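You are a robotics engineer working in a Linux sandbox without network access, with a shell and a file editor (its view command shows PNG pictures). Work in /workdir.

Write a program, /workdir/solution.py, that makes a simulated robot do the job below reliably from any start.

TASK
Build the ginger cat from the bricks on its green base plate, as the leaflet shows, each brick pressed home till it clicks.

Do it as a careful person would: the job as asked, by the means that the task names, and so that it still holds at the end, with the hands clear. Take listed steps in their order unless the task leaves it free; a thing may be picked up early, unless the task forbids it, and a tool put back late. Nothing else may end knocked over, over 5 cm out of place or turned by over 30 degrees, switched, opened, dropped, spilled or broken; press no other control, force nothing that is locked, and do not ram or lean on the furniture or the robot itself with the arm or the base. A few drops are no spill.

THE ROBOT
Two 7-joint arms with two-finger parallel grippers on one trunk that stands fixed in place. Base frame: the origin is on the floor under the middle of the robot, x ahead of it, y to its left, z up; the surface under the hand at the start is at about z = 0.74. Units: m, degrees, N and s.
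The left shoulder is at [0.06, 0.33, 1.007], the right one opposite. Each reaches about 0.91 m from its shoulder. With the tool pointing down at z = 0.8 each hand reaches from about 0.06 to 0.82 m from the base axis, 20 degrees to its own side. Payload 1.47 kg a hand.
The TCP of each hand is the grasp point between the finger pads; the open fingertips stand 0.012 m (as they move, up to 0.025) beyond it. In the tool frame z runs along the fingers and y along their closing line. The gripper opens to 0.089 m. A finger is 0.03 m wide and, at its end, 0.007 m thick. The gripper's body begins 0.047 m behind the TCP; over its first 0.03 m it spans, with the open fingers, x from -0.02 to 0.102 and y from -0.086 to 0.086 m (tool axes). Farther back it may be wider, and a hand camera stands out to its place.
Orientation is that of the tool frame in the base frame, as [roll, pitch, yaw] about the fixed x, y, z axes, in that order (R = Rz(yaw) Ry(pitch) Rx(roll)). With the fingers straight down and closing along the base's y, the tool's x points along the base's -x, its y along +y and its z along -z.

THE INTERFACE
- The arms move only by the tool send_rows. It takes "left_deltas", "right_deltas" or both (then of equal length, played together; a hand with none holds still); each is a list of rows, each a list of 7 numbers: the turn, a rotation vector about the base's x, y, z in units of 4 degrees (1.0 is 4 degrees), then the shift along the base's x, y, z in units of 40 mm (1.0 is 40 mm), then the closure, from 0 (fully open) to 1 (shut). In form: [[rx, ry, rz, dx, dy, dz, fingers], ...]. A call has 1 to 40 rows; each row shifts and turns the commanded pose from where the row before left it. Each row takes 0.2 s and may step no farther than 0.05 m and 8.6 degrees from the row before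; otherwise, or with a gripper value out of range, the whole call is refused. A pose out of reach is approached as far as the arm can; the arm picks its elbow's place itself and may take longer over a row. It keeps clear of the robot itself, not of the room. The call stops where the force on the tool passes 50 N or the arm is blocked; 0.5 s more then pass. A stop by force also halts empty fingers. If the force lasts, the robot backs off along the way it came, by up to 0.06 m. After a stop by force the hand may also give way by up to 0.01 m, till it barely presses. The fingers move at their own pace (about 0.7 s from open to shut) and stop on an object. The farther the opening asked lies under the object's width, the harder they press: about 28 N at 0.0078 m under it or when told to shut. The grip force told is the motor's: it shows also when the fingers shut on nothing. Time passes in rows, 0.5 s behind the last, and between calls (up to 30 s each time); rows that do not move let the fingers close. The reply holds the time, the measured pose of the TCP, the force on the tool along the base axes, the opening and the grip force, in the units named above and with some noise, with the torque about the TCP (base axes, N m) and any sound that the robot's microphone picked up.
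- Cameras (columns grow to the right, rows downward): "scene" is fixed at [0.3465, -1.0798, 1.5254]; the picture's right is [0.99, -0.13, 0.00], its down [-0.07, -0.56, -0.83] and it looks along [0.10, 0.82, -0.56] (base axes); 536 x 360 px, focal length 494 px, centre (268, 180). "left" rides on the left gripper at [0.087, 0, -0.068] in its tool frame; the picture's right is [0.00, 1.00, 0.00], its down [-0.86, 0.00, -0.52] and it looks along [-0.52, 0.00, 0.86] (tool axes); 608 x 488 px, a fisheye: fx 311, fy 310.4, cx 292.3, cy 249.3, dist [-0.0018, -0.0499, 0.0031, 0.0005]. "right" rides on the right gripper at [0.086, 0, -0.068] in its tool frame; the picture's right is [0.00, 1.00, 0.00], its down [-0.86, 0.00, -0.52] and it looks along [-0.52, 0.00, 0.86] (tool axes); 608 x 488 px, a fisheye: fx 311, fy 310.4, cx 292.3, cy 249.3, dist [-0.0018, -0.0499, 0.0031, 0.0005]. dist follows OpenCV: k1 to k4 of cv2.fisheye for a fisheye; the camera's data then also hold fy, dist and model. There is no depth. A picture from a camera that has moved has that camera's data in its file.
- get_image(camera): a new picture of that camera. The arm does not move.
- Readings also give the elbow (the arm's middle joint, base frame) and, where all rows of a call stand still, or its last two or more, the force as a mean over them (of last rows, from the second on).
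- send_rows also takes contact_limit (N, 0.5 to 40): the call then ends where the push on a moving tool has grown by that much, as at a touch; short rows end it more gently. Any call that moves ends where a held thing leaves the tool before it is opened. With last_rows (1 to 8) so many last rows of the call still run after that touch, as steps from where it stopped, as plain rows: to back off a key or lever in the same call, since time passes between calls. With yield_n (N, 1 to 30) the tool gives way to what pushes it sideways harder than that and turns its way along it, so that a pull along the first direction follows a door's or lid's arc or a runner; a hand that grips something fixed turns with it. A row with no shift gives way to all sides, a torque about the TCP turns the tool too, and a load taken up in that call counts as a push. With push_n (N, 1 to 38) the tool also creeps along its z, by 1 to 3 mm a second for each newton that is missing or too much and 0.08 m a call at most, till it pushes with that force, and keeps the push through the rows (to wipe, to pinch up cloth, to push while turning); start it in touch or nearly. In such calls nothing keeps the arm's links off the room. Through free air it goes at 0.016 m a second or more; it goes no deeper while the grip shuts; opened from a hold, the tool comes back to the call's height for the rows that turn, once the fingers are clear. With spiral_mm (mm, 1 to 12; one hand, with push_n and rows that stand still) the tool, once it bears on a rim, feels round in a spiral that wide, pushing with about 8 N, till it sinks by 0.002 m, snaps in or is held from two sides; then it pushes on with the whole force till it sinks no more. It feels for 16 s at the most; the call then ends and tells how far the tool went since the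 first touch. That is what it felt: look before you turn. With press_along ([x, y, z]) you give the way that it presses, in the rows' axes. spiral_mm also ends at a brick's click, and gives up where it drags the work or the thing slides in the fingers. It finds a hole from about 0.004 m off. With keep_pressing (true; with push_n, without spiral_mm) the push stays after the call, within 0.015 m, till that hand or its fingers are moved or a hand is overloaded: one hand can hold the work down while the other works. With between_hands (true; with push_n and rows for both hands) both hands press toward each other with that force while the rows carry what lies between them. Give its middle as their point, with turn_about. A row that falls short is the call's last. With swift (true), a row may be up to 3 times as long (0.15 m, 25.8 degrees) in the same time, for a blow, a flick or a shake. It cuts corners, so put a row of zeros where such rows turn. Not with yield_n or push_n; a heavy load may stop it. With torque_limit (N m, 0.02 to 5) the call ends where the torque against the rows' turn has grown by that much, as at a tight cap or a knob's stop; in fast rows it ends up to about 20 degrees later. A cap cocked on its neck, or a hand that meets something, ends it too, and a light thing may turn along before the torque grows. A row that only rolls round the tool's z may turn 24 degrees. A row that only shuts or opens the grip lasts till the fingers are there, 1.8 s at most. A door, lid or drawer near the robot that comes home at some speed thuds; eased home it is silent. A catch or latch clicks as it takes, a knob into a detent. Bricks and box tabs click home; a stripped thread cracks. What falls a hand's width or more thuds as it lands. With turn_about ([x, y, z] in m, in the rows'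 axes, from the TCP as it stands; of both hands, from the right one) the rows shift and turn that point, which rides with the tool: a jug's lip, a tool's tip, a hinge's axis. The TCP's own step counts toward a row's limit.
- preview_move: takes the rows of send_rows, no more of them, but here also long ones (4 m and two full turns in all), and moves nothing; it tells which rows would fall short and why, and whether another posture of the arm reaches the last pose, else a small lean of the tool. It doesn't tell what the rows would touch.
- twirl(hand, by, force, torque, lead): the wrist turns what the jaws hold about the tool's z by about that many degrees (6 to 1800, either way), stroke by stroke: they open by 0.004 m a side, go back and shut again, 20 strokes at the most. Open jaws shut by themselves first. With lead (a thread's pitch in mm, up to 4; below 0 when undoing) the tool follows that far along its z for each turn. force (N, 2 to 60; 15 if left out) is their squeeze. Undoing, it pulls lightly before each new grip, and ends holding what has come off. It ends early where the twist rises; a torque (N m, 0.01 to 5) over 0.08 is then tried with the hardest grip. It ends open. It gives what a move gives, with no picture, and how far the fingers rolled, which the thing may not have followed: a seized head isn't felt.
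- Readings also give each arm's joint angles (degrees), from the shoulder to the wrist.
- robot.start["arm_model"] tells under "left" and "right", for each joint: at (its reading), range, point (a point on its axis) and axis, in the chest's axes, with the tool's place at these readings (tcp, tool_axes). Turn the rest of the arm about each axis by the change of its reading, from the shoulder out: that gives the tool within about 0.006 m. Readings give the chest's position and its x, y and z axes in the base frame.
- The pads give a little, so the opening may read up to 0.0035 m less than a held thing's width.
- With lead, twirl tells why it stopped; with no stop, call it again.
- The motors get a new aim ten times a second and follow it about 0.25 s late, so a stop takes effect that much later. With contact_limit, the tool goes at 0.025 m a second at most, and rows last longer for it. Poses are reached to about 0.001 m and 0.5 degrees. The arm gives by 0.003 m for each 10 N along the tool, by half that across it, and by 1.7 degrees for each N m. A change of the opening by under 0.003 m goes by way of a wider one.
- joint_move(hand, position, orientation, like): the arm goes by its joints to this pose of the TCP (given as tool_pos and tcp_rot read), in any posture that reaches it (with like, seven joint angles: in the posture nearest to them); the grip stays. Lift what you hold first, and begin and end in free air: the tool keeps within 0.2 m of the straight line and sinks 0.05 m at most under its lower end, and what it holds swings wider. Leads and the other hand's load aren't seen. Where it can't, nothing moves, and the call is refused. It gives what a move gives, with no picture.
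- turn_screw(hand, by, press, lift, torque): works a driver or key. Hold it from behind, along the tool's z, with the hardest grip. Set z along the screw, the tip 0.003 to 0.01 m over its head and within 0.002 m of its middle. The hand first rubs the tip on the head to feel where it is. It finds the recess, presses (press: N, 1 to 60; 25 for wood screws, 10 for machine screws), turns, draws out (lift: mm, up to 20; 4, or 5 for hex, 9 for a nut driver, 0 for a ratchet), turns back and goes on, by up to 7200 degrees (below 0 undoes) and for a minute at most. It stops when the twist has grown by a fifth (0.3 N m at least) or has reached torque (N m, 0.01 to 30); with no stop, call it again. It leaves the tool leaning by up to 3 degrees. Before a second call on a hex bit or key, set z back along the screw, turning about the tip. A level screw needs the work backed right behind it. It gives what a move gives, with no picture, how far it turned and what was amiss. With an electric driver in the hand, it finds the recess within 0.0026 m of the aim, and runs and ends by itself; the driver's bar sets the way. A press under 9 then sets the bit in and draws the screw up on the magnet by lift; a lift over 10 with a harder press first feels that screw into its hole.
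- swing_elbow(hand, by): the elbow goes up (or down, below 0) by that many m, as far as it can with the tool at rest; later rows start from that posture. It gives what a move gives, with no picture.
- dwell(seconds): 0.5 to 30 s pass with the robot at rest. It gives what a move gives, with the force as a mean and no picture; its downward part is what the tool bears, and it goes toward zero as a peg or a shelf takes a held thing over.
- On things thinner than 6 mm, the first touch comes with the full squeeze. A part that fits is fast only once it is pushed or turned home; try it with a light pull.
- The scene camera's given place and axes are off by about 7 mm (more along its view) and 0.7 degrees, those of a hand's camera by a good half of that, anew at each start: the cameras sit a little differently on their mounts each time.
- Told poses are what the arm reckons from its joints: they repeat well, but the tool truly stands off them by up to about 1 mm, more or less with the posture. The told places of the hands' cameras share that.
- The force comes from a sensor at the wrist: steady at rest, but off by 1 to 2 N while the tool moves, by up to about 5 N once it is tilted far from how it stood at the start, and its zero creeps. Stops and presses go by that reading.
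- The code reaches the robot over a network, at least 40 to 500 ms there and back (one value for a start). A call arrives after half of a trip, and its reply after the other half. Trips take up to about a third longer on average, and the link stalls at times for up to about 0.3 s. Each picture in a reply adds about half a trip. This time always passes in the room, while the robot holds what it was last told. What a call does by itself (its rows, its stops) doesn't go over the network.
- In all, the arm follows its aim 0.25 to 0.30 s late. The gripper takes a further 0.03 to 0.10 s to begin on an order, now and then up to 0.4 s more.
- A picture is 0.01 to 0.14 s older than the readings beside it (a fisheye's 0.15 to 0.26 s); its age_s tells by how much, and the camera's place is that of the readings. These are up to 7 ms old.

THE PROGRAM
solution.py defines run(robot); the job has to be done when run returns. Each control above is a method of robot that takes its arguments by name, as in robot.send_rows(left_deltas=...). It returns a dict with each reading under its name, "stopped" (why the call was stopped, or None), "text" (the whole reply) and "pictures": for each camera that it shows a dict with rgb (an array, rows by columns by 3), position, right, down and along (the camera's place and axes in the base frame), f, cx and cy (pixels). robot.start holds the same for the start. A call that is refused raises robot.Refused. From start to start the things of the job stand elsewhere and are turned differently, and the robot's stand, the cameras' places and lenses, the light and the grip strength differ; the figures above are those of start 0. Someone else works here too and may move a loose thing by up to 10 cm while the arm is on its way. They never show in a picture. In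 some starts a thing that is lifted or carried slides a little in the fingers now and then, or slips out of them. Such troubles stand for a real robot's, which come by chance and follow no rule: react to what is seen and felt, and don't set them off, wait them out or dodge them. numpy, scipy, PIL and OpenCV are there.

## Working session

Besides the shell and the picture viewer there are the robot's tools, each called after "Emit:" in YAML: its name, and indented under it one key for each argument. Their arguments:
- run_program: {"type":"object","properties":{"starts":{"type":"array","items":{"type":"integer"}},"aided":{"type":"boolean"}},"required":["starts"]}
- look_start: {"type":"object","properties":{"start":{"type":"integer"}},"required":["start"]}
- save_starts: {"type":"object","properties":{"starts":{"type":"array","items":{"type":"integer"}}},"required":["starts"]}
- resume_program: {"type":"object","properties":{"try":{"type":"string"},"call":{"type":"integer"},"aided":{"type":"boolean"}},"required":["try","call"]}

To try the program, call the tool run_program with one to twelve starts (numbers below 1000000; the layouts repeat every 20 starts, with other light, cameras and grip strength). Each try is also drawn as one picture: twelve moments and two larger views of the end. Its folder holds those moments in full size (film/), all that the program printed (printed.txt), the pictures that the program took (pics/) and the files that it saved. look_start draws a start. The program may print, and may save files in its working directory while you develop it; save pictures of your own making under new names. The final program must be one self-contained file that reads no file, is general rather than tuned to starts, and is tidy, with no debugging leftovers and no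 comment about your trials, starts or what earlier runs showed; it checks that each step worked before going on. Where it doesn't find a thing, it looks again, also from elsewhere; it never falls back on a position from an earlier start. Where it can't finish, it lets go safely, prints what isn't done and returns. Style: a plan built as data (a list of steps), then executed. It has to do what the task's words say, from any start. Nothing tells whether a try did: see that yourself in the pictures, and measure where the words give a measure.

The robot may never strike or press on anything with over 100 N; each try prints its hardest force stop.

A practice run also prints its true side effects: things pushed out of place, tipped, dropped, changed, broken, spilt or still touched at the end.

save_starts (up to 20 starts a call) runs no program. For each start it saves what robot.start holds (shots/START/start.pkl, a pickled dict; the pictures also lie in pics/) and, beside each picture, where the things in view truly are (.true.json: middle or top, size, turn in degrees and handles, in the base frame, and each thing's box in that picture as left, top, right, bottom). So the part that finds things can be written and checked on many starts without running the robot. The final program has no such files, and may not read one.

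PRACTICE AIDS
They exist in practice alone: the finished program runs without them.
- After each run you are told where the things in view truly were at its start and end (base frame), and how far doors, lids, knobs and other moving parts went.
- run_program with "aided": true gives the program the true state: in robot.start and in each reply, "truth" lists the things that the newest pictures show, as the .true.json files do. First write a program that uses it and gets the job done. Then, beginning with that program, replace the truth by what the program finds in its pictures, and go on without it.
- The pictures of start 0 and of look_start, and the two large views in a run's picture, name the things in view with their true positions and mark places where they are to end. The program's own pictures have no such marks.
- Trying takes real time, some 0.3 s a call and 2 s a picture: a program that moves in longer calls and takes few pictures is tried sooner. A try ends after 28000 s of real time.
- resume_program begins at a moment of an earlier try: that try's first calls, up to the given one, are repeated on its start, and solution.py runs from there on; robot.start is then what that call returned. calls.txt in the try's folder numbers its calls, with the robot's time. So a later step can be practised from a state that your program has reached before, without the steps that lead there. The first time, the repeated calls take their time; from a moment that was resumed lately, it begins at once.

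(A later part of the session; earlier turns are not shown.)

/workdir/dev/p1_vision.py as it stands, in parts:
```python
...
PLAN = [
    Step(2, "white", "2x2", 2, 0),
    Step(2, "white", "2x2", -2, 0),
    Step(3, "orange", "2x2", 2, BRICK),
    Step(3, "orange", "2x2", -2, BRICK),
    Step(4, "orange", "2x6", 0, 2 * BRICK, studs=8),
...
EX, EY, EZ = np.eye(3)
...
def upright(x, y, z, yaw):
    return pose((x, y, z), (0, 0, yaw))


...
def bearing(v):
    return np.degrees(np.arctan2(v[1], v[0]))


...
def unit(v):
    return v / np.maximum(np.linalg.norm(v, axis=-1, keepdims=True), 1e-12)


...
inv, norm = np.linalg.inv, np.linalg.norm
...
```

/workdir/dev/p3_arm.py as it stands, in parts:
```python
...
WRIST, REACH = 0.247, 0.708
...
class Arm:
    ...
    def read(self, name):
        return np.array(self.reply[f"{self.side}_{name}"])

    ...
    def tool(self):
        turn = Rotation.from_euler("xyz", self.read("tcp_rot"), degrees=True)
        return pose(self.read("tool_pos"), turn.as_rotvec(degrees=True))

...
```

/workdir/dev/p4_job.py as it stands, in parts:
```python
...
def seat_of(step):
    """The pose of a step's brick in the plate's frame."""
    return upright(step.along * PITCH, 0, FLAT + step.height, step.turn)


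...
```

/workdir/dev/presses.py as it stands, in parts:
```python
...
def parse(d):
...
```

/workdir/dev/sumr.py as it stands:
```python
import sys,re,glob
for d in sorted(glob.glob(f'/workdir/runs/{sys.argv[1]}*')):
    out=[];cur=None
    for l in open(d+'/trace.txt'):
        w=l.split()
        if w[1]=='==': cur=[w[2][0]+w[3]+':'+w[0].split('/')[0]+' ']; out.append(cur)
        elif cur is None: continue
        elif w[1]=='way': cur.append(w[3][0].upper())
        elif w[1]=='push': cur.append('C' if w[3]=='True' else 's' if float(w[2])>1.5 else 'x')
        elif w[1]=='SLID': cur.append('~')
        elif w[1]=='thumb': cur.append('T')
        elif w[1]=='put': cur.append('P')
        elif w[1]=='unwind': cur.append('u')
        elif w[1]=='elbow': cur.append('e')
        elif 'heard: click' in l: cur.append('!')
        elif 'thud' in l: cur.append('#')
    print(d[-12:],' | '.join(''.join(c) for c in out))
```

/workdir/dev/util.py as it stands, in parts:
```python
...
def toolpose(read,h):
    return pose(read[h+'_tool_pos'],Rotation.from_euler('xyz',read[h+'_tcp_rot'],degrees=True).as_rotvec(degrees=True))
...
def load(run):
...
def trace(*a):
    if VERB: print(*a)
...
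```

```bash
cd /workdir; OMP_NUM_THREADS=1 python dev/sumr.py 013; cat dev/t12.py dev/t13.py
```

```text
013_start100 w2x2:39 uLe!C | w2x2:69 Le!C | o2x2:97 uRe | o2x2:108 Re | o2x2:114 Ree!C | o2x2:144 uLxT! | o2x6:188 L!C | w2x2:215 Re!C | b2x2:244 Lee~x!sT | o2x2:303 L~sT! | rflat:341 L!C | o2x2:367 L!C | w2x4:392 R!sT | b2x2:434 R!C | l1x2:462 L~sT! | o2x2:501 Re!C | l1x2:530 L!C | oslope:556 R!C | oslope:584 Le!C | wround:614 Re!C
013_start101 w2x2:39 R!sT | w2x2:80 Lees!T | o2x2:127 Re!C | o2x2:156 Lee!sT | o2x6:202 L!C | w2x2:230 R!C | b2x2:257 L!sT | o2x2:299 R | o2x2:303 Lee!sT | rflat:349 L!C | o2x2:377 Lx!C | w2x4:415 uRee!C | b2x2:447 uRex!C | l1x2:490 Re!C | o2x2:518 eR!sT | l1x2:567 Le!C | oslope:595 L!C | oslope:621 L | oslope:624 Le~!C | wround:652 R!C
013_start102 w2x2:39 R!C | w2x2:67 Le | w2x2:77 uLe | w2x2:84 uLee!C | o2x2:116 uRe!C | o2x2:145 uLee!C | o2x6:177 L!C | w2x2:203 Ree~!C | b2x2:236 Ree~!xxxxxxx | b2x2:345 ePuRee!C | o2x2:386 Ree!C | rflat:417 Le~ | rflat:430 PL | rflat:447 PuRe!C | o2x2:484 Lee~xxxxx~xx | o2x2:593 ePuRex!C | w2x4:644 R!C | b2x2:670 L | b2x2:681 PL | b2x2:698 ePR!sT | l1x2:749 uLx!sT! | o2x2:801 Ree!x!C | l1x2:845 L!C | oslope:871 Lex!C | oslope:912 Lee~~!C | wround:945 R!Cu
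013_start103 w2x2:39 R!C | w2x2:65 R!C | o2x2:91 R!C | o2x2:117 R!C | o2x6:143 RePuL!sTT | w2x2:215 uRee!C | b2x2:247 Lee!sT | o2x2:293 Re!C | rflat:323 R | rflat:331 R | rflat:334 R!C | o2x2:361 uL~~xx!C | w2x4:414 uRee!C | b2x2:446 Re!C | l1x2:476 Ree!C | o2x2:506 Le~!C | l1x2:535 Le!C | oslope:563 Lee!C | oslope:594 L~~xxxxxx!x | oslope:699 PL!C | wround:733 uRe!C
013_start105 w2x2:39 R | w2x2:46 R | w2x2:49 Rx!C | w2x2:87 Lexxxxxxx | w2x2:195 ePL!C | o2x2:233 uR~xxsT! | o2x2:299 LexxxT! | o2x6:369 Lx!sTT | w2x2:435 eeeee | w2x2:485 eeeee | w2x2:535 eeeee | w2x2:585 eee | w2x2:631 eeeeeee | w2x2:685 eeeee
013_start108 w2x2:43 Re!sT | w2x2:87 Lee!sT | o2x2:133 uRe | o2x2:153 PR!C | o2x2:186 uLee!C | o2x6:218 uLe | o2x6:225 Rees~TT | w2x2:283 uRexxxxxxx | w2x2:391 PuLxxxxxxx | w2x2:504 PL | w2x2:514 ueeeeeeee | w2x2:571 eeeeee | w2x2:623 eeeeee
013_start109 w2x2:39 R~sT! | w2x2:77 R!C | o2x2:104 R!C | o2x2:130 R!C | o2x6:157 RPLes~TT! | w2x2:226 Le!sT | b2x2:270 Rx!C | o2x2:310 uLeex!sT | rflat:370 Ree!C | o2x2:402 Re!C | w2x4:430 Lee!C | b2x2:463 Le!C | l1x2:492 Lee!C | o2x2:525 LsT! | l1x2:563 L!C | oslope:588 Ree!C | oslope:619 uL!C | wround:647 Ree | wround:662 ePL!C
013_start111 w2x2:81 Rex!C | w2x2:123 R | w2x2:126 R | w2x2:131 eeeeeee | w2x2:184 eeeee | w2x2:234 eeeeee | w2x2:286 eeR
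exec(open('/workdir/dev/util.py').read())
I=[]
for a in sys.argv[1:]:
    r,ii=a.split(':'); L=load(r)
    for i in map(int,ii.split(',')):
        l=L[i]; v=mkview(l); b=SHAPES[l['shape']]
        nxt=[m for m in L[i+1:] if m['hand']==l['hand']][0]
        p=v.tool@nxt['held']
        im=draw(v,[(visible_edges(v,[(b,ALONE)],p),p)],around(v,apply(v.tool,[0,0,.015]),70),3)
        cv2.putText(im,f'{r[-3:]}:{i}',(5,20),0,.7,(255,255,255),2); I.append(im)
tile(I,4)
# replay of held fits
exec(open('/workdir/dev/util.py').read())
T=[]
def trace(*a): T.append(a)
for r in sys.argv[1:]:
    L=load(r); held=None; D=[]
    for i,l in enumerate(L):
        if not l['shape']: continue
        first=not L[i-1]['shape']
        if first: held=l['held']
        T.clear(); held,q=fit_held(mkview(l),l['shape'],held,not first)
        D.append((first,*T[0][1][:2],*(T[1][1][[0,2]] if not first else (0,0)),T[1][2][1] if not first else 0))
        if len(T)>2 or q<.33 or abs(T[0][1][0])>(1.2 if first else .5): print(r[-3:],i,l['shape'],'first' if first else '',T[0][1].round(1),'%.2f'%T[0][3],*((T[1][1].round(1),T[1][2].round(1),'%.2f'%T[1][3]) if not first else ()),'SLID' if len(T)>2 else '')
    D=np.array(D); f=D[:,0]>0
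    print('   med abs first',np.median(abs(D[f,1:3]),0),'later',np.median(abs(D[~f,1:]),0),np.percentile(abs(D[~f,1:]),90,axis=0))
```

View /workdir/runs/013_start100/film.png

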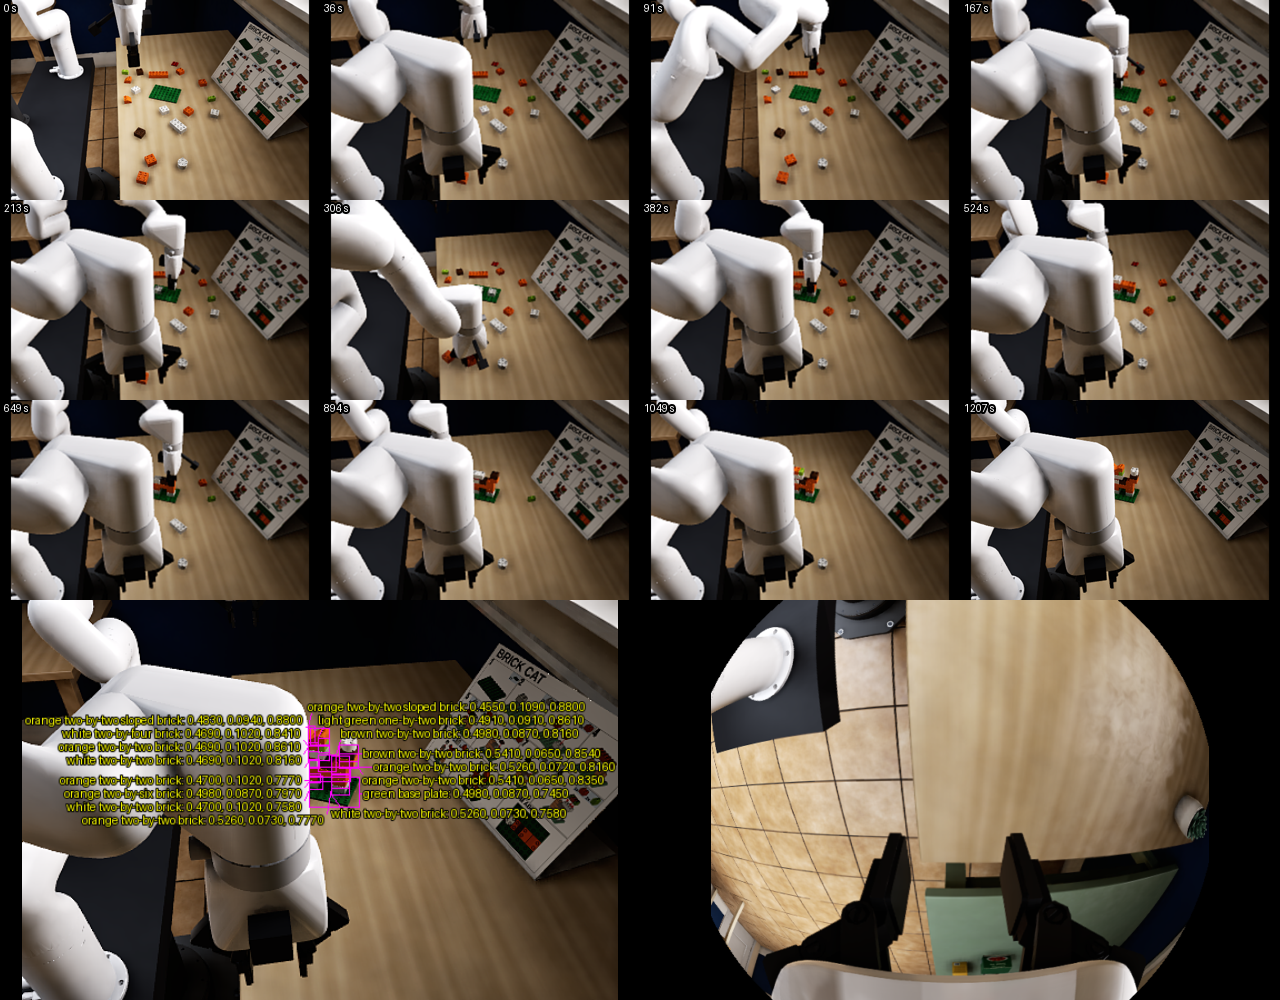

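```bash
cd /workdir; OMP_NUM_THREADS=1 python dev/presses.py 013_start100 True; OMP_NUM_THREADS=1 python dev/presses.py 013_start109 True
```

```text
013_start100
57/17 w2x22 p xy0.5,0.9 4.0/1 4.0/4 2.8/4 2.2/10 -0.2/10! -0.3/4 tilt0.1,0.6 at5,-4 left cam-x [0.45 0.05 -0.20] [0.19 0.13 0.10]
85/23 w2x22 p xy0.3,-0.1 3.1/-0 2.9/2 2.5/6 2.3/11 -0.5/10! -0.5/3 tilt0.2,0.3 at10,2 left cam-x [0.88 0.03 -0.70] [0.20 -0.05 0.30]
132/31 o2x23 p xy0.0,-0.1 3.9/1 3.9/2 3.4/6 0.7/8 0.3/15! 0.2/2 tilt-0.5,0.1 at2,4 right cam-x [-0.23 0.15 0.34] [-0.10 -0.00 0.11]
160/37 o2x23 p xy-0.2,-0.5 3.8/0 3.6/3 3.6/7 3.6/12 3.7/14 3.7/20 3.7/20 2.6/3 tilt-0.0,0.8 at10,0 left cam-x [0.10 0.00 2.91] [0.00 -0.11 0.09]
180/40 o2x23 t xy-0.1,-0.4 3.2/0 2.9/3 2.8/7 1.3/9 -0.5/16! -0.5/3 tilt-0.3,0.6 at4,1 
202/44 o2x64 p xy0.6,0.0 3.8/0 3.1/3 3.0/6 2.6/14 0.5/17 -0.8/26! -0.6/5 tilt-0.2,1.3 at7,-3 left cam-x [-0.34 0.03 -0.79] [-0.10 0.66 -0.06]
232/50 w2x25 p xy0.2,-0.5 3.4/0 3.0/3 2.9/6 1.2/8 -0.3/12! -0.3/3 tilt-0.6,0.1 at9,12 right cam-x [0.41 0.01 -0.12] [-0.11 -0.04 -0.09]
263/56 b2x25 p xy0.1,-0.6 2.9/0 3.1/3 3.1/7 3.1/10 3.2/14 3.0/20 3.0/20 2.8/5 tilt-0.1,0.5 at11,-1 
276/57 b2x25 p xy0.4,-0.2 2.9/0 1.9/3 1.7/6 1.3/9 -1.1/12 -1.2/19 -1.2/19 -1.2/4! tilt-0.1,0.6 at9,-2 left cam-x [1.87 0.02 -1.44] [-0.13 -0.01 0.17]
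293/59 b2x25 t xy-0.6,0.1 2.6/0 1.3/-0 -0.3/4 -0.4/12 -0.5/17 -0.6/22 -0.6/24 -0.4/5 tilt-0.1,1.2 at5,1 
317/63 o2x25 p xy0.4,0.2 3.1/0 2.7/2 2.3/5 1.2/9 -0.6/13 -0.6/18 -0.6/19 -0.6/5 tilt0.1,0.5 at13,1 left cam-x [0.87 0.00 -0.43] [-0.04 0.09 0.14]
334/65 o2x25 t xy0.8,-0.8 3.3/-0 1.3/-0 -0.1/4 -0.3/10! -0.2/4 tilt-0.1,0.7 at4,-2 
355/69 rflat6 p xy-0.6,-0.5 3.4/1 3.4/2 3.0/6 2.4/10 -0.0/9! -0.0/5 tilt-0.2,0.4 at5,-3 left cam-x [0.07 0.11 -0.14] [-0.20 0.04 0.05]
381/75 o2x26 p xy-0.9,0.3 4.1/1 3.1/1 2.2/5 -0.3/7! -0.3/3 tilt0.1,0.3 at15,5 left cam-x [0.35 0.01 -0.46] [-0.01 -0.13 0.11]
407/81 w2x47 p xy0.0,-0.2 3.3/0 2.9/3 2.8/6 1.1/8 -0.4/13 -0.5/18 -0.5/21 -0.1/4! tilt-0.8,0.0 at8,9 right cam-x [-0.07 0.11 0.21] [-0.13 -0.29 0.05]
424/83 w2x47 t xy-1.2,-0.1 2.5/0 0.5/-0 0.3/6 0.3/11 0.2/17 0.2/24 0.2/24 0.0/4 tilt-1.4,0.4 at5,5 
448/87 b2x27 p xy-0.5,-0.4 3.5/2 3.4/3 3.1/6 2.4/10 0.1/12 -0.0/19 -0.1/21! -0.1/3 tilt-0.7,0.3 at6,10 right cam-x [-0.45 0.04 0.21] [0.10 0.04 0.14]
477/93 l1x28 p xy0.6,-0.5 4.2/-0 2.3/-0 0.8/5 -1.7/6 -2.0/12 -2.2/18 -2.4/20 -2.0/6 tilt-0.1,1.4 at-9,6 left cam-x [2.82 0.09 -2.34] [-0.05 0.33 0.06]
494/95 l1x28 t xy-0.4,-0.5 3.0/0 2.1/-0 -0.3/3 -0.9/8! -0.8/5 tilt-0.2,0.5 at-1,-7 
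518/99 o2x28 p xy-0.1,-0.1 4.0/1 3.7/3 3.5/6 1.2/8 0.1/14! 0.1/2 tilt-0.9,0.5 at-11,8 right cam+x [-0.16 -0.00 -0.15] [-0.40 0.13 -0.22]
545/105 l1x28 p xy0.3,0.2 3.9/0 3.8/3 2.0/4 -0.5/8! -0.6/3 tilt-0.2,0.2 at5,2 left cam-x [0.21 0.13 -0.40] [-0.11 -0.17 0.09]
571/111 oslope9 p xy0.7,-0.2 3.9/0 3.5/3 3.2/6 2.7/9 0.2/12 -0.1/18! -0.2/4 tilt1.2,-0.3 at-5,-12 right cam-x [-0.08 -0.11 -0.16] [0.40 -0.16 -0.47]
601/117 oslope9 p xy-0.1,-0.5 3.5/1 2.7/1 2.4/6 2.2/8 -0.6/10 -0.7/18! -0.7/5 tilt-0.2,0.9 at10,-6 left cam-x [0.58 0.15 -0.55] [-0.10 0.22 0.28]
631/123 wround9 p xy-0.8,-0.1 3.9/-0 3.3/2 2.9/5 1.5/8 -0.2/13! -0.2/3 tilt-0.8,0.5 at12,3 right cam-x [-0.49 -0.05 -0.13] [-0.19 -0.03 0.19]
013_start109
53/17 w2x22 p xy-0.3,0.1 3.7/0 3.4/2 2.7/7 2.4/10 0.1/11 -0.1/18 -0.1/18 -0.2/4 tilt0.8,0.7 at1,-4 right cam-x [0.48 0.23 -0.14] [0.35 0.38 0.34]
70/19 w2x22 t xy0.2,-0.5 3.5/0 1.5/-1 -0.2/5 -0.4/11! -0.3/3 tilt0.4,0.4 at-2,-7 
91/23 w2x22 p xy0.2,-0.5 3.7/-0 3.3/2 3.0/6 2.6/11 0.1/10 -0.4/19! -0.4/4 tilt0.6,0.7 at6,-8 right cam-x [0.38 0.16 -0.19] [0.20 0.27 0.37]
118/29 o2x23 p xy0.1,0.5 3.9/1 3.1/3 2.9/5 0.7/7 0.0/12! 0.0/4 tilt0.3,0.3 at6,-4 right cam-x [0.09 0.10 0.11] [0.10 0.09 0.13]
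144/35 o2x23 p xy-0.2,0.4 3.9/2 3.2/1 2.9/7 2.4/10 -0.2/10 -0.4/18! -0.5/4 tilt0.6,0.5 at9,-12 right cam-x [0.29 0.10 -0.34] [0.09 0.29 0.19]
189/44 o2x64 p xy0.7,-0.2 3.9/0 3.8/3 3.6/6 3.5/14 3.3/22 1.5/26 1.3/29 1.3/5 tilt1.6,-0.6 at-5,3 left cam+x [-0.06 -0.15 3.20] [0.01 1.88 0.44]
206/46 o2x64 t xy0.4,-0.1 3.5/2 3.5/3 3.1/6 2.7/10 1.1/16 1.0/23 1.0/23 0.9/5 tilt1.0,-1.1 at-21,-4 
218/46 o2x64 t xy0.5,-0.4 2.9/-0 2.7/3 2.4/8 0.7/8 -0.4/17! -0.1/3 tilt1.0,-0.6 at24,4 
243/50 w2x25 p xy-0.1,0.2 3.2/-0 3.0/3 2.7/5 -0.0/8 -0.2/13 -0.3/20 -0.3/19 -0.4/3! tilt0.8,-0.5 at-9,-9 left cam+x [-0.29 0.03 -0.33] [0.40 -0.08 -0.34]
260/52 w2x25 t xy0.1,0.0 3.8/0 1.7/0 0.1/5 0.0/12 -0.2/17 -0.2/22 -0.3/24 -0.1/6 tilt0.9,-0.7 at-5,-5 
285/56 b2x25 p xy-0.8,-0.0 3.7/-0 3.7/3 3.7/6 3.6/12 3.5/15 3.3/19 3.3/20 3.4/3 tilt0.8,0.8 at1,-5 
298/57 b2x25 p xy-0.4,0.3 3.4/0 3.0/3 2.5/6 2.4/9 -0.2/10! -0.2/4 tilt0.6,0.4 at-7,1 right cam-x [0.29 0.10 -0.41] [0.30 0.34 0.26]
330/63 o2x25 p xy-0.4,0.3 4.3/2 4.3/3 4.2/7 4.2/11 4.0/15 3.9/20 3.9/20 4.1/3 tilt0.7,-0.8 at6,-8 
343/64 o2x25 p xy0.3,0.3 4.2/0 3.5/3 3.2/6 2.9/10 0.3/11 0.3/20 0.3/20 0.1/2! tilt0.6,-0.4 at-10,-7 left cam+x [-0.40 0.01 -0.32] [0.10 -0.02 0.15]
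360/66 o2x25 t xy-0.5,0.2 3.4/0 2.5/0 0.1/4 -0.1/12 -0.2/15 -0.3/24 -0.3/24 -0.1/6 tilt0.8,-0.7 at0,-7 
389/70 rflat6 p xy-0.2,0.6 3.6/1 3.5/2 2.8/7 1.3/7 0.2/10 -0.5/19! -0.6/4 tilt1.2,0.5 at-2,-10 right cam-x [0.16 0.16 -0.24] [0.30 0.20 0.65]
419/76 o2x26 p xy-0.9,-0.3 4.2/2 3.1/1 1.7/5 0.1/8! 0.1/3 tilt0.4,0.1 at10,-20 right cam-x [-0.25 0.25 0.19] [0.11 -0.13 -0.21]
449/82 w2x47 p xy-0.2,0.4 3.3/0 3.0/2 2.5/7 0.7/8 -0.1/14 -0.3/19 -0.3/19! -0.3/2 tilt0.6,-0.5 at-6,-9 left cam+x [-0.24 0.23 -0.05] [0.08 -0.14 -0.17]
480/88 b2x27 p xy0.6,-0.4 3.8/1 3.5/2 3.2/6 2.9/10 0.0/11! 0.0/3 tilt0.4,-0.3 at5,-4 left cam+x [-0.53 -0.02 -0.16] [-0.01 -0.05 0.27]
511/94 l1x28 p xy0.1,0.4 4.1/1 3.1/1 2.4/5 0.1/7 -0.1/15 -0.5/18 -0.6/19! -0.5/5 tilt0.8,-0.8 at-3,-13 left cam+x [0.30 0.10 -0.16] [0.20 -0.13 -0.20]
539/100 o2x28 p xy0.4,0.5 3.1/0 3.0/2 2.5/7 2.0/8 -0.1/11 -0.3/20 -0.3/20 -0.3/4 tilt0.5,-0.8 at-10,-9 left cam+x [-0.35 0.08 -0.08] [0.10 -0.27 0.02]
556/102 o2x28 t xy0.1,0.9 2.9/0 1.0/0 0.0/4 -0.1/12! 0.0/3 tilt0.7,-0.9 at-2,-5 
577/106 l1x28 p xy0.4,-0.5 3.4/0 3.1/3 2.4/5 -0.4/6! -0.4/3 tilt0.4,-0.2 at3,-8 left cam+x [0.09 -0.04 -0.31] [0.19 -0.04 -0.04]
607/112 oslope9 p xy0.2,-0.2 3.7/-0 3.2/3 3.2/5 2.4/12 -0.4/10! -0.3/3 tilt-0.4,-0.4 at-1,3 right cam-x [0.12 -0.12 -0.22] [-0.19 -0.32 -0.31]
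635/118 oslope9 p xy0.1,-0.5 3.2/-1 2.8/2 2.5/6 0.4/7 -0.6/13! -0.6/4 tilt0.6,-0.8 at-8,-9 left cam+x [-0.32 -0.04 -0.44] [0.40 -0.60 -0.02]
686/128 wround9 p xy0.4,-0.1 3.6/0 3.1/3 2.8/6 2.4/9 -0.5/10! -0.5/3 tilt0.7,-0.4 at2,-7 left cam+x [0.03 0.12 -0.23] [0.50 -0.21 -0.18]
```

```bash
cd /workdir; cat > dev/t14.py <<'E'
exec(open('/workdir/dev/util.py').read())
import re
from presses import parse
rows=[];EL=[]
for n in (100,101,102,103,109,105,108):
    r=f'013_start{n}'; L=pickle.load(open(f'/workdir/runs/{r}/log.pkl','rb'))
    for p in parse('/workdir/runs/'+r):
        S=p['S']
        if len(S)<4: continue
        l=L[int(p['call'].split('/')[1])]; h=l['hand']; tool=toolpose(l['read'],h)
        sh=np.array([.06,.33*(1 if h=='left' else -1),1.007]); w=tool[:3,3]-sh; R=upright(0,0,0,bearing(w))[:3,:3]
        step=PLAN[min(l['built']-(p['kind']=='thumb'),17)]; seat=(l['plate']@seat_of(step))[:3,:3]
        a,b=S[0],S[-2]
        dt=R.T@seat@(np.array(b[2])-a[2]); F=R.T@seat@(np.array(b[3])-a[3]); dp=R.T@seat@(np.array(b[1])-a[1])
        rows.append((p['kind']=='thumb',h=='left',norm(w[:2]),F[2],*dt[:2],*F[:2],*dp[:2]))
    for l in L:
        h=l['hand']; tool=toolpose(l['read'],h); sh=np.array([.06,.33*(1 if h=='left' else -1),1.007])
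        w=unit(tool[:3,3]-WRIST*tool[:3,2]-sh); e=np.array(l['read'][h+'_elbow'])-sh; e-=w*(e@w); up=unit(EZ-w*w[2])
        EL.append((np.degrees(np.arctan2(np.cross(up,e)@w,e@up)),*l['read'][h+'_joint angles']))
D=np.array(rows)
for th in (0,1):
  for lo,hi in ((0,.45),(.45,.55),(.55,.62),(.62,.8)):
    d=D[(D[:,0]==th)&(D[:,2]>lo)&(D[:,2]<=hi)&(D[:,3]>9)]
    if len(d): print(th,lo,len(d),'tilt/N r,t',(d[:,4:6]/d[:,3:4]).mean(0),(d[:,4:6]/d[:,3:4]).std(0),'Flat',d[:,6:8].mean(0),d[:,6:8].std(0),'shift',d[:,8:].mean(0))
E=np.array(EL); print('swivel',np.percentile(abs(E[:,0]),[50,75,90,99,100]))
for j in range(7): print('J',j+1,np.percentile(E[:,1+j],[0,1,10,50,90,99,100]))
E
OMP_NUM_THREADS=1 python dev/t14.py; grep -h -A1 "elbow" runs/013_start101/trace.txt | grep -v "^--" | head -24; grep -h "heard" runs/013*/trace.txt | grep -o "heard[^']*" | sort | uniq -c; grep -h gripped runs/013*/trace.txt | awk '{print $3}' | sort | uniq -c | tr '\n' ' '
```

```text
0 0 18 tilt/N r,t [-0.003 -0.051] [0.007 0.014] Flat [ 2.04 -0.07] [1.064 0.533] shift [-0.785  0.092]
0 0.45 76 tilt/N r,t [ 0.001 -0.049] [0.012 0.014] Flat [1.379 0.056] [1.098 0.523] shift [-0.783  0.036]
0 0.55 17 tilt/N r,t [-0.005 -0.051] [0.012 0.014] Flat [ 1.136 -0.16 ] [1.157 0.491] shift [-0.869 -0.161]
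0 0.62 28 tilt/N r,t [-0.003 -0.056] [0.009 0.014] Flat [ 0.275 -0.049] [1.228 0.342] shift [-0.402 -0.043]
1 0 3 tilt/N r,t [-0.003 -0.036] [0.005 0.004] Flat [-0.503 -0.312] [0.426 0.582] shift [-0.269  0.001]
1 0.45 15 tilt/N r,t [ 0.003 -0.054] [0.006 0.012] Flat [0.691 0.019] [0.907 0.573] shift [-1.056 -0.149]
1 0.55 2 tilt/N r,t [-0.007 -0.051] [0.003 0.007] Flat [ 0.016 -0.194] [0.019 0.476] shift [-0.731 -0.16 ]
1 0.62 6 tilt/N r,t [ 0.002 -0.053] [0.004 0.006] Flat [0.027 0.245] [0.909 0.43 ] shift [-1.097  0.068]
swivel [ 6.476 10.717 14.218 21.538 26.545]
J 1 [-133.8   -100.604  -18.62    13.7     35.1     66.324   71.5  ]
J 2 [-51.    -45.908 -15.24   15.1    40.14   53.32   58.3  ]
J 3 [-40.7   -25.132  -5.28   19.1    39.52  140.712 162.4  ]
J 4 [ 46.6    65.176  82.58  118.6   156.4   170.908 181.1  ]
J 5 [-42.1   -23.616 -15.     -4.2    11.7    23.004  37.   ]
J 6 [13.9 22.3 35.2 52.  64.9 71.  78.9]
J 7 [-142.    -134.408 -106.84   -39.2    106.18   131.288  139.3  ]
5/-1 elbow right [2.00 21.00 46.00 101.00 -17.00 64.00 -37.00] [0.470 0.030 0.940]
6/-1    -> [12.00 18.00 33.00 102.00 -11.00 63.00 -41.00] [-0.40 0.20 0.30] 15.8
14/2 elbow left [2.00 22.00 46.00 101.00 -17.00 65.00 -37.00] [0.471 -0.030 0.940]
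15/2    -> [12.00 19.00 33.00 101.00 -11.00 64.00 -41.00] [0.70 -0.20 0.30] 31.2
84/19 elbow left [-48.00 -26.00 80.00 147.00 38.00 44.00 10.00] [0.380 0.152 0.827]
85/19    -> [-30.00 -11.00 61.00 149.00 16.00 37.00 27.00] [-0.38 1.00 0.42] 213
93/21 elbow left [-0.00 55.00 53.00 82.00 -45.00 66.00 -30.00] [0.573 -0.042 0.815]
94/21    -> [26.00 42.00 13.00 84.00 -10.00 55.00 -48.00] [-0.08 0.17 0.28] 231
130/25 elbow right [-6.00 4.00 37.00 139.00 -4.00 37.00 3.00] [0.418 -0.118 0.824]
131/25    -> [-6.00 4.00 37.00 139.00 -4.00 37.00 3.00] [-0.45 0.63 -0.11] 293
159/31 elbow left [-26.00 6.00 52.00 139.00 -8.00 38.00 104.00] [0.434 0.147 0.825]
160/31    -> [-26.00 6.00 52.00 139.00 -8.00 38.00 104.00] [-0.19 -0.70 0.70] 345
168/33 elbow left [-3.00 56.00 59.00 82.00 -49.00 70.00 -28.00] [0.569 -0.042 0.831]
169/33    -> [29.00 40.00 9.00 84.00 -7.00 57.00 -50.00] [-0.70 -0.95 0.90] 368
306/56 elbow left [-14.00 20.00 53.00 127.00 -23.00 43.00 27.00] [0.431 0.045 0.823]
307/56    -> [-6.00 17.00 44.00 128.00 -18.00 41.00 23.00] [-0.26 -0.80 -0.17] 612
315/58 elbow left [5.00 44.00 45.00 82.00 -32.00 67.00 -36.00] [0.566 -0.040 0.869]
316/58    -> [26.00 36.00 13.00 83.00 -9.00 61.00 -49.00] [-0.62 -0.70 0.42] 628
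419/75 elbow right [-88.00 -31.00 116.00 123.00 38.00 49.00 84.00] [0.475 -0.088 0.823]
420/75    -> [-112.00 -18.00 142.00 125.00 16.00 42.00 99.00] [-0.80 -0.28 -0.19] 803
428/77 elbow right [-129.00 -23.00 149.00 104.00 14.00 56.00 -75.00] [0.564 -0.105 0.887]
429/77    -> [-129.00 -23.00 149.00 104.00 14.00 56.00 -74.00] [-0.80 -0.74 0.22] 821
458/83 elbow right [-14.00 43.00 61.00 92.00 -39.00 69.00 -34.00] [0.564 -0.026 0.894]
459/83    -> [3.00 31.00 34.00 93.00 -19.00 62.00 -46.00] [-0.78 -0.52 -0.05] 877
      1 heard: click) [0.360 -0.101 0.795] [2.10 1.30 9.10] 0.0315
      1 heard: click) [0.363 -0.099 0.778] [0.30 0.40 2.70] 0.0315
      1 heard: click) [0.371 -0.070 0.878] [1.20 0.10 5.00] 0.0316
      1 heard: click) [0.373 -0.061 0.897] [2.30 -2.80 10.70] 0.0316
      1 heard: click) [0.380 -0.041 0.794] [1.10 -1.70 12.60] 0.0315
      1 heard: click) [0.383 -0.038 0.778] [0.10 0.50 3.40] 0.0315
      1 heard: click) [0.390 -0.055 0.878] [2.00 -2.20 11.40] 0.0316
      1 heard: click) [0.392 -0.055 0.858] [0.70 0.40 13.20] 0.0316
      1 heard: click) [0.395 -0.056 0.850] [0.90 0.90 18.10] 0.0316
      1 heard: click) [0.399 -0.053 0.833] [0.50 1.10 13.10] 0.0316
      1 heard: click) [0.401 -0.042 0.897] [0.90 -2.40 19.00] 0.0316
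      1 heard: click) [0.403 -0.053 0.795] [2.10 1.80 9.10] 0.0316
      1 heard: click) [0.405 -0.051 0.778] [1.90 1.80 9.40] 0.0316
      1 heard: click) [0.415 -0.092 0.897] [-0.20 -1.20 11.60] 0.0316
      1 heard: click) [0.416 -0.038 0.878] [1.40 -1.70 8.50] 0.0316
      1 heard: click) [0.418 -0.099 0.896] [-2.70 0.80 4.70] 0
      1 heard: click) [0.420 -0.060 0.901] [0.40 0.10 17.90] 0.0316
      1 heard: click) [0.420 -0.075 0.878] [2.10 1.40 9.40] 0.0316
      1 heard: click) [0.424 -0.044 0.877] [-1.10 0.70 8.50] 0.0316
      1 heard: click) [0.425 -0.079 0.859] [2.60 1.60 10.30] 0.0316
      1 heard: click) [0.426 0.030 0.890] [2.00 -0.80 10.00] 0.0317
      1 heard: click) [0.427 -0.037 0.833] [-0.20 -0.70 2.90] 0.0316
      1 heard: click) [0.428 -0.077 0.849] [2.40 1.20 10.90] 0.0316
      1 heard: click) [0.429 -0.013 0.877] [1.70 -0.50 6.10] 0.0317
      1 heard: click) [0.429 -0.032 0.896] [1.30 0.00 14.00] 0.0317
      1 heard: click) [0.430 -0.036 0.814] [0.80 -0.40 4.40] 0.0316
      1 heard: click) [0.430 -0.076 0.837] [3.20 1.40 17.90] 0.0316
      1 heard: click) [0.431 -0.047 0.897] [0.90 -0.90 11.70] 0
      1 heard: click) [0.431 -0.078 0.797] [0.50 0.30 10.80] 0.0316
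      1 heard: click) [0.431 0.002 0.891] [1.20 2.00 18.00] 0.0316
      1 heard: click) [0.432 -0.065 0.897] [-0.20 0.20 10.20] 0.0317
      1 heard: click) [0.432 -0.078 0.777] [1.40 0.60 11.80] 0.0316
      1 heard: click) [0.432 0.028 0.871] [2.00 -0.90 10.40] 0.0317
      1 heard: click) [0.433 -0.072 0.878] [1.40 -0.40 19.40] 0.0317
      1 heard: click) [0.433 0.030 0.853] [0.70 -0.30 7.80] 0.0317
      1 heard: click) [0.434 -0.042 0.837] [1.10 1.20 18.70] 0.0316
      1 heard: click) [0.434 -0.048 0.859] [0.10 -1.10 19.20] 0.0317
      1 heard: click) [0.435 -0.001 0.871] [-0.90 0.60 4.70] 0.0316
      1 heard: click) [0.435 -0.042 0.815] [1.40 -1.40 17.30] 0.0316
      1 heard: click) [0.435 -0.042 0.833] [2.00 0.60 11.20] 0.0316
      1 heard: click) [0.435 0.017 0.833] [0.30 0.80 2.40] 0.0317
      1 heard: click) [0.436 -0.048 0.849] [1.00 0.70 18.90] 0.0317
      1 heard: click) [0.436 0.001 0.851] [2.10 1.50 6.70] 0.0316
      1 heard: click) [0.439 -0.011 0.834] [1.00 0.50 9.90] 0.0317
      1 heard: click) [0.440 -0.010 0.833] [2.90 0.30 10.50] 0.0316
      1 heard: click) [0.440 -0.011 0.795] [0.30 0.10 12.30] 0.0316
      1 heard: click) [0.441 -0.049 0.833] [0.10 0.30 3.10] 0.0317
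      1 heard: click) [0.442 -0.012 0.778] [1.20 -1.70 10.40] 0.0316
      1 heard: click) [0.443 -0.048 0.833] [0.60 -2.00 16.90] 0
      1 heard: click) [0.446 0.116 0.896] [-0.70 -0.10 8.40] 0
      1 heard: click) [0.449 0.018 0.794] [0.30 -0.30 18.50] 0.0317
      1 heard: click) [0.451 0.019 0.777] [-0.30 0.10 18.70] 0.0317
      1 heard: click) [0.452 -0.045 0.794] [-0.60 -0.70 10.90] 0
      1 heard: click) [0.452 -0.046 0.794] [0.80 1.00 12.10] 0.0317
      1 heard: click) [0.454 -0.014 0.891] [1.20 1.10 18.30] 0.0316
      1 heard: click) [0.454 0.109 0.897] [0.00 1.80 17.90] 0.0316
      1 heard: click) [0.456 -0.021 0.834] [2.00 1.90 11.10] 0.0316
      1 heard: click) [0.458 -0.023 0.794] [2.00 1.60 11.60] 0.0316
      1 heard: click) [0.459 -0.021 0.778] [1.90 2.00 9.20] 0.0316
      1 heard: click) [0.461 -0.017 0.871] [0.20 0.80 13.40] 0.0316
      1 heard: click) [0.463 -0.013 0.852] [0.90 -1.70 6.60] 0.0316
      1 heard: click) [0.471 0.102 0.851] [1.40 -1.50 9.50] 0.0316
      1 heard: click) [0.471 0.103 0.859] [-1.70 0.00 3.10] 0.0316
      1 heard: click) [0.474 0.101 0.833] [2.20 2.00 12.20] 0.0316
      1 heard: click) [0.476 0.100 0.794] [-0.20 -0.10 15.30] 0.0316
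      1 heard: click) [0.478 0.098 0.778] [2.60 -0.80 9.70] 0.0316
      1 heard: click) [0.483 0.094 0.897] [2.40 -0.50 17.90] 0.0316
      1 heard: click) [0.501 0.087 0.813] [1.40 -1.90 25.70] 0.0316
      1 heard: click) [0.505 0.085 0.833] [-2.00 0.50 4.00] 0.0316
      1 heard: click) [0.506 0.084 0.880] [0.90 0.00 7.60] 0.0316
      1 heard: click) [0.527 0.073 0.852] [0.90 -0.30 10.30] 0
      1 heard: click) [0.532 0.072 0.813] [0.70 -0.30 15.30] 0
      1 heard: click) [0.536 0.070 0.778] [2.10 -1.50 10.40] 0.0316
      1 heard: click) [0.541 0.065 0.892] [1.00 1.40 13.00] 0.0316
      1 heard: click) [0.542 0.066 0.852] [0.50 -1.40 7.30] 0.0316
      1 heard: click) [0.543 0.066 0.870] [-0.50 -0.70 20.30] 0.0316
      1 heard: click) [0.556 -0.030 0.893] [2.80 0.50 10.70] 0.0316
      1 heard: click) [0.557 -0.088 0.897] [1.90 -1.50 10.70] 0.0316
      1 heard: click) [0.558 -0.118 0.898] [1.10 -1.10 11.60] 0.0316
      1 heard: click) [0.559 -0.067 0.879] [0.80 -0.10 7.80] 0.0316
      1 heard: click) [0.560 -0.104 0.878] [-0.40 -1.10 4.30] 0.0316
      1 heard: click) [0.562 -0.132 0.878] [1.60 -0.30 6.60] 0.0316
      1 heard: click) [0.564 -0.026 0.871] [2.70 1.10 10.60] 0.0316
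      1 heard: click) [0.565 -0.104 0.858] [2.70 0.40 12.80] 0.0316
      1 heard: click) [0.566 -0.022 0.855] [-0.40 0.10 7.00] 0.0316
      1 heard: click) [0.567 -0.074 0.814] [0.50 -0.50 29.10] 0.0316
      1 heard: click) [0.567 -0.102 0.849] [0.20 0.10 19.10] 0.0316
      1 heard: click) [0.568 -0.040 0.794] [0.00 -0.70 2.80] 0.0316
      1 heard: click) [0.568 -0.070 0.833] [-0.60 -0.40 0.70] 0.0316
      1 heard: click) [0.568 -0.106 0.833] [2.10 0.40 12.00] 0.0316
      1 heard: click) [0.569 -0.040 0.833] [-1.00 0.60 3.80] 0.0316
      1 heard: click) [0.569 -0.105 0.794] [2.80 1.50 10.60] 0.0316
      1 heard: click) [0.570 -0.042 0.777] [-0.30 0.20 0.10] 0.0464
      1 heard: click) [0.573 -0.107 0.778] [0.40 0.30 3.00] 0.0316
      1 heard: click) [0.655 -0.018 0.814] [0.50 0.20 2.70] 0.0315
      1 heard: click) [0.655 0.007 0.812] [2.50 -0.90 8.30] 0
      1 heard: click) [0.660 -0.056 0.813] [1.50 0.60 4.60] 0
      1 heard: click) [0.660 0.011 0.780] [1.40 -0.70 11.20] 0.0315
      1 heard: click) [0.668 -0.058 0.778] [0.70 0.30 8.80] 0.0315
      1 heard: click) [0.678 -0.307 0.778] [2.50 0.30 12.00] 0.0316
      1 heard: click, click) [0.421 -0.073 0.882] [1.70 2.00 9.70] 0.0316
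      1 heard: click, click) [0.472 0.102 0.877] [0.70 -0.20 14.20] 0.0316
      1 heard: click, pop) [0.403 -0.040 0.900] [-0.80 -0.60 4.50] 0.0316
      1 heard: click, pop) [0.418 -0.102 0.877] [-2.30 1.70 3.10] 0.0316
      1 heard: pop) [0.403 -0.040 0.900] [-0.10 -1.80 6.50] 0.0316
      1 heard: pop) [0.418 -0.102 0.877] [-1.00 1.00 20.10] 0.0316
      1 heard: pop) [0.418 -0.102 0.877] [-2.00 0.90 14.20] 0.0316
      1 heard: pop) [0.432 -0.078 0.777] [-0.70 -0.40 2.70] 0.0316
      1 heard: pop) [0.450 0.113 0.878] [1.40 -0.50 18.20] 0.0316
      1 heard: pop, click) [0.402 -0.039 0.900] [0.80 -0.60 20.90] 0.0316
      4 0      10 0.0315      78 0.0316      18 0.0317       5 0.0319       2 0.032       1 0.0323       1 0.0328 
```

```bash
cd /workdir; cat > dev/t15.py <<'E'
import re,glob,sys,numpy as np
np.set_printoptions(suppress=True,precision=2,linewidth=170)
A=[]
for d in sorted(glob.glob(f'/workdir/runs/{sys.argv[1]}*')):
    cur=None
    for l in open(d+'/trace.txt'):
        w=l.split()
        if w[1]=='.' and w[2] in('hover','edge','touch'):
            g=re.findall(r'\[([^\]]*)\]',l); v=[float(x) for x in g[0].split()+g[1].split()]
            if w[2]=='hover': cur=[v]
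            elif cur is not None:
                cur.append(v)
                if w[2]=='touch': A.append(cur[:2]+cur[-2:]); cur=None
A=np.array(A); print(A.shape)
for i in range(4): print(i,'rms',np.sqrt((A[:,i,:2]**2).mean(0)),'max-axis pct',np.percentile(abs(A[:,i,:2]).max(1),[50,75,90,97]),'z',A[:,i,2].mean().round(2),A[:,i,2].std().round(2),'tilt',np.sqrt((A[:,i,3:]**2).mean(0)))
for a in A[abs(A[:,3,:2]).max(1)>.8][:14]: print(a[:,:2].ravel())
E
python dev/t15.py 013
```

```text
(161, 4, 6)
0 rms [0.53 0.51] max-axis pct [0.53 0.77 1.02 1.24] z 8.56 0.4 tilt [0.13 0.15 0.2 ]
1 rms [0.49 0.43] max-axis pct [0.48 0.69 0.85 1.19] z 7.57 0.45 tilt [0.13 0.16 0.2 ]
2 rms [0.4 0.4] max-axis pct [0.45 0.61 0.7  0.88] z 6.64 0.64 tilt [0.13 0.16 0.19]
3 rms [0.44 0.44] max-axis pct [0.47 0.61 0.84 0.97] z 4.14 1.35 tilt [0.14 0.15 0.19]
[ 0.65 -0.26  0.21  0.64  0.3   0.68  0.48  0.94]
[-0.46 -0.9   0.35  0.62 -0.59  0.26 -0.94  0.31]
[-0.56  0.08  0.51  0.4  -0.78  0.08 -0.82 -0.06]
[ 0.32 -1.02  0.4   0.08 -0.8   0.16 -0.95  0.4 ]
[ 0.84 -0.68 -0.72  0.31  0.33  0.76  0.2   0.95]
[ 0.63 -0.44  0.66 -0.64  0.38  0.63  0.12  1.06]
[ 0.6   0.88  0.01 -0.52  0.7   0.9   0.31  0.84]
[-0.68 -0.02  0.21  0.82  0.58 -0.34  0.65 -0.83]
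[ 0.63 -0.48  0.3   0.39  0.37  0.6   0.03  0.85]
[-0.46 -0.57  0.47 -0.03  0.69 -0.2   0.81 -0.28]
[-0.29 -0.21 -0.43 -0.25 -0.24  0.68 -0.84  0.48]
[-0.27  0.76  0.95 -0.32 -0.2   1.07 -0.03  0.96]
[0.23 0.46 0.46 0.44 0.42 0.58 0.27 0.91]
[ 0.08  0.64  0.01  1.49 -0.12 -0.29  1.03 -0.51]
```

```bash
cd /workdir
grep -n -B3 -A4 "pop" runs/013*/trace.txt | sed 's/runs.013_start//; s/.trace.txt//; s/\[.Done[^,]*,//' | cut -c1-150 | head -80
```

```text
100-524-482/93      . 7 [2.27 -0.08 0.85] [-0.15 0.31 -0.10] F [-1.17 0.52 4.60] at (9 -5)
100-525-483/93      . 11.3 [2.75 -0.12 -1.67] [-0.15 0.51 -0.10] F [-1.44 0.38 6.50] at (1 4)
100-526-484/93      . 15.7 [2.92 -0.00 -2.00] [0.04 1.02 -0.09] F [-2.37 0.24 11.70] at (-10 10)
100:527:485/93    ! left (heard: pop) [0.450 0.113 0.878] [1.40 -0.50 18.20] 0.0316
100-528-485/93      . 20 [2.53 0.07 -2.22] [-0.06 1.41 -0.10] F [-2.37 -0.21 18.10] at (-6 8)
100-529-486/93      . 20 [2.53 0.07 -2.42] [-0.06 1.41 -0.10] F [-1.25 -0.20 19.70] at (-9 6)
100-530-487/93      . eased [2.41 -0.07 -2.05] [-0.05 0.31 -0.10] F [-0.22 -0.45 5.60] at (-9 13)
100-531-487/93 push 3.2 False [-8.65 6.06] aside [0.00 0.00]
--
102-56-61/17      . 20 [-0.45 -0.19 2.80] [0.49 0.63 -0.22] F [1.12 -0.02 19.10] at (0 -1)
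102-57-62/17    ! right (heard: click) [0.432 -0.078 0.777] [1.40 0.60 11.80] 0.0316
102-58-62/17      . 20 [1.40 -1.40 -1.41] [0.29 0.73 -0.12] F [-0.84 1.38 11.80] at (-2 -5)
102:59:63/17    ! right (heard: pop) [0.432 -0.078 0.777] [-0.70 -0.40 2.70] 0.0316
102-60-63/17      . eased [1.30 -1.39 -1.31] [0.19 0.53 -0.22] F [0.49 -0.53 2.70] at (-61 67)
102-61-63/17 push 4.9 True [-2.24 -4.68] aside [0.00 0.00]
102-62-64/18 held [0.31 -0.44 0.01] [-0.00 -0.01 -0.04] 0.476
102-63-64/18    free [0.21 -0.30 1.13] [0.02 -1.90 0.28] 0.562
--
102-877-783/133      . 7 [-0.03 -0.17 3.24] [0.50 -0.35 -0.01] F [1.38 1.00 5.30] at (-10 20)
102-878-784/133      . 11.3 [0.16 -0.30 2.95] [0.80 -0.45 -0.01] F [0.82 -0.09 10.90] at (-8 15)
102-879-785/133      . 15.7 [0.69 -0.39 2.45] [0.90 -0.65 -0.00] F [0.68 -0.51 15.10] at (-4 10)
102:880:786/133    ! left (heard: pop) [0.418 -0.102 0.877] [-2.00 0.90 14.20] 0.0316
102-881-786/133      . 20 [-0.32 -2.44 -1.66] [0.50 -0.35 -0.01] F [0.55 -0.33 13.80] at (-10 -2)
102:882:787/133    ! left (heard: pop) [0.418 -0.102 0.877] [-1.00 1.00 20.10] 0.0316
102-883-787/133      . 20 [-0.19 -2.48 -1.75] [0.80 -0.55 -0.00] F [0.31 0.65 19.70] at (-8 -4)
102:884:788/133    ! left (heard: click, pop) [0.418 -0.102 0.877] [-2.30 1.70 3.10] 0.0316
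102-885-788/133      . eased [-0.42 -2.28 -1.66] [0.20 -0.05 -0.01] F [-0.20 -0.73 2.70] at (-22 41)
102-886-788/133 push 5.1 False [-8.25 -4.56] aside [-0.31 -0.51]
102-887-789/134 held [-0.05 0.09 -0.01] [-0.00 0.03 -0.03] 0.517
102-888-789/134    free [-1.45 0.03 -1.31] [-0.06 0.55 -0.38] 0.543
--
103-759-680/125      . 11.3 [0.32 -1.37 2.87] [0.51 0.01 -0.08] F [-0.64 1.08 8.80] at (5 -3)
103-760-681/125      . 15.7 [0.32 -1.40 2.78] [0.61 -0.09 -0.08] F [-0.50 0.53 14.80] at (7 -8)
103-761-682/125      . 20 [0.60 -1.84 2.99] [0.91 -0.19 -0.07] F [-0.13 1.94 18.50] at (5 -7)
103:762:683/125    ! left (heard: pop, click) [0.402 -0.039 0.900] [0.80 -0.60 20.90] 0.0316
103-763-683/125      . 20 [0.64 -1.67 2.99] [0.91 -0.09 0.03] F [-0.93 0.20 20.70] at (2 -7)
103-764-684/125      . eased [0.42 -1.40 2.95] [0.11 0.01 -0.09] F [-0.10 0.41 4.00] at (3 6)
103-765-684/125 push 0 False [2.30 -7.73] aside [-0.20 -2.64]
103-766-686/126 sticks? 0.595 740 0.595 740 [0.10 -1.30 0.20]
--
103-772-689/126      . edge [0.47 -0.01 6.35] [-0.09 -0.10 0.05]
103-773-690/126      . touch [0.62 0.19 3.35] [-0.19 -0.10 0.04] F [-0.36 -0.02 0.40] at (30 -1)
103-774-691/126      . 3 [0.62 -0.34 2.85] [-0.09 -0.10 0.05] F [-0.16 0.33 1.50] at (12 9)
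103:775:692/126    ! left (heard: pop) [0.403 -0.040 0.900] [-0.10 -1.80 6.50] 0.0316
103-776-692/126      . 7 [0.47 -0.39 2.86] [0.31 -0.10 0.05] F [0.58 0.59 6.20] at (-2 1)
103-777-693/126      . 11.3 [0.50 -0.42 2.86] [0.51 -0.10 0.06] F [-0.41 0.48 10.30] at (4 -7)
103-778-694/126      . 15.7 [0.40 -0.54 2.77] [0.61 -0.10 0.06] F [-0.19 -0.12 14.70] at (5 -3)
103-779-695/126      . 20 [0.40 -0.52 2.78] [0.81 -0.20 0.07] F [0.31 -0.07 19.00] at (2 -6)
103-780-696/126      . 20 [0.57 -1.01 2.58] [1.01 -0.10 0.17] F [-0.83 1.54 20.10] at (3 -8)
103:781:697/126    ! left (heard: click, pop) [0.403 -0.040 0.900] [-0.80 -0.60 4.50] 0.0316
103-782-697/126      . eased [0.52 -0.46 2.85] [0.01 -0.10 0.05] F [0.57 -0.80 4.20] at (-13 1)
103-783-697/126 push 0.3 False [3.51 -9.05] aside [-0.03 -3.22]
103-784-699/127 sticks? 0.599 740 0.437 742 [-0.10 -1.00 0.10]
103-785-699/127 held [0.37 0.31 -0.00] [0.00 -0.00 0.06] 0.593
```

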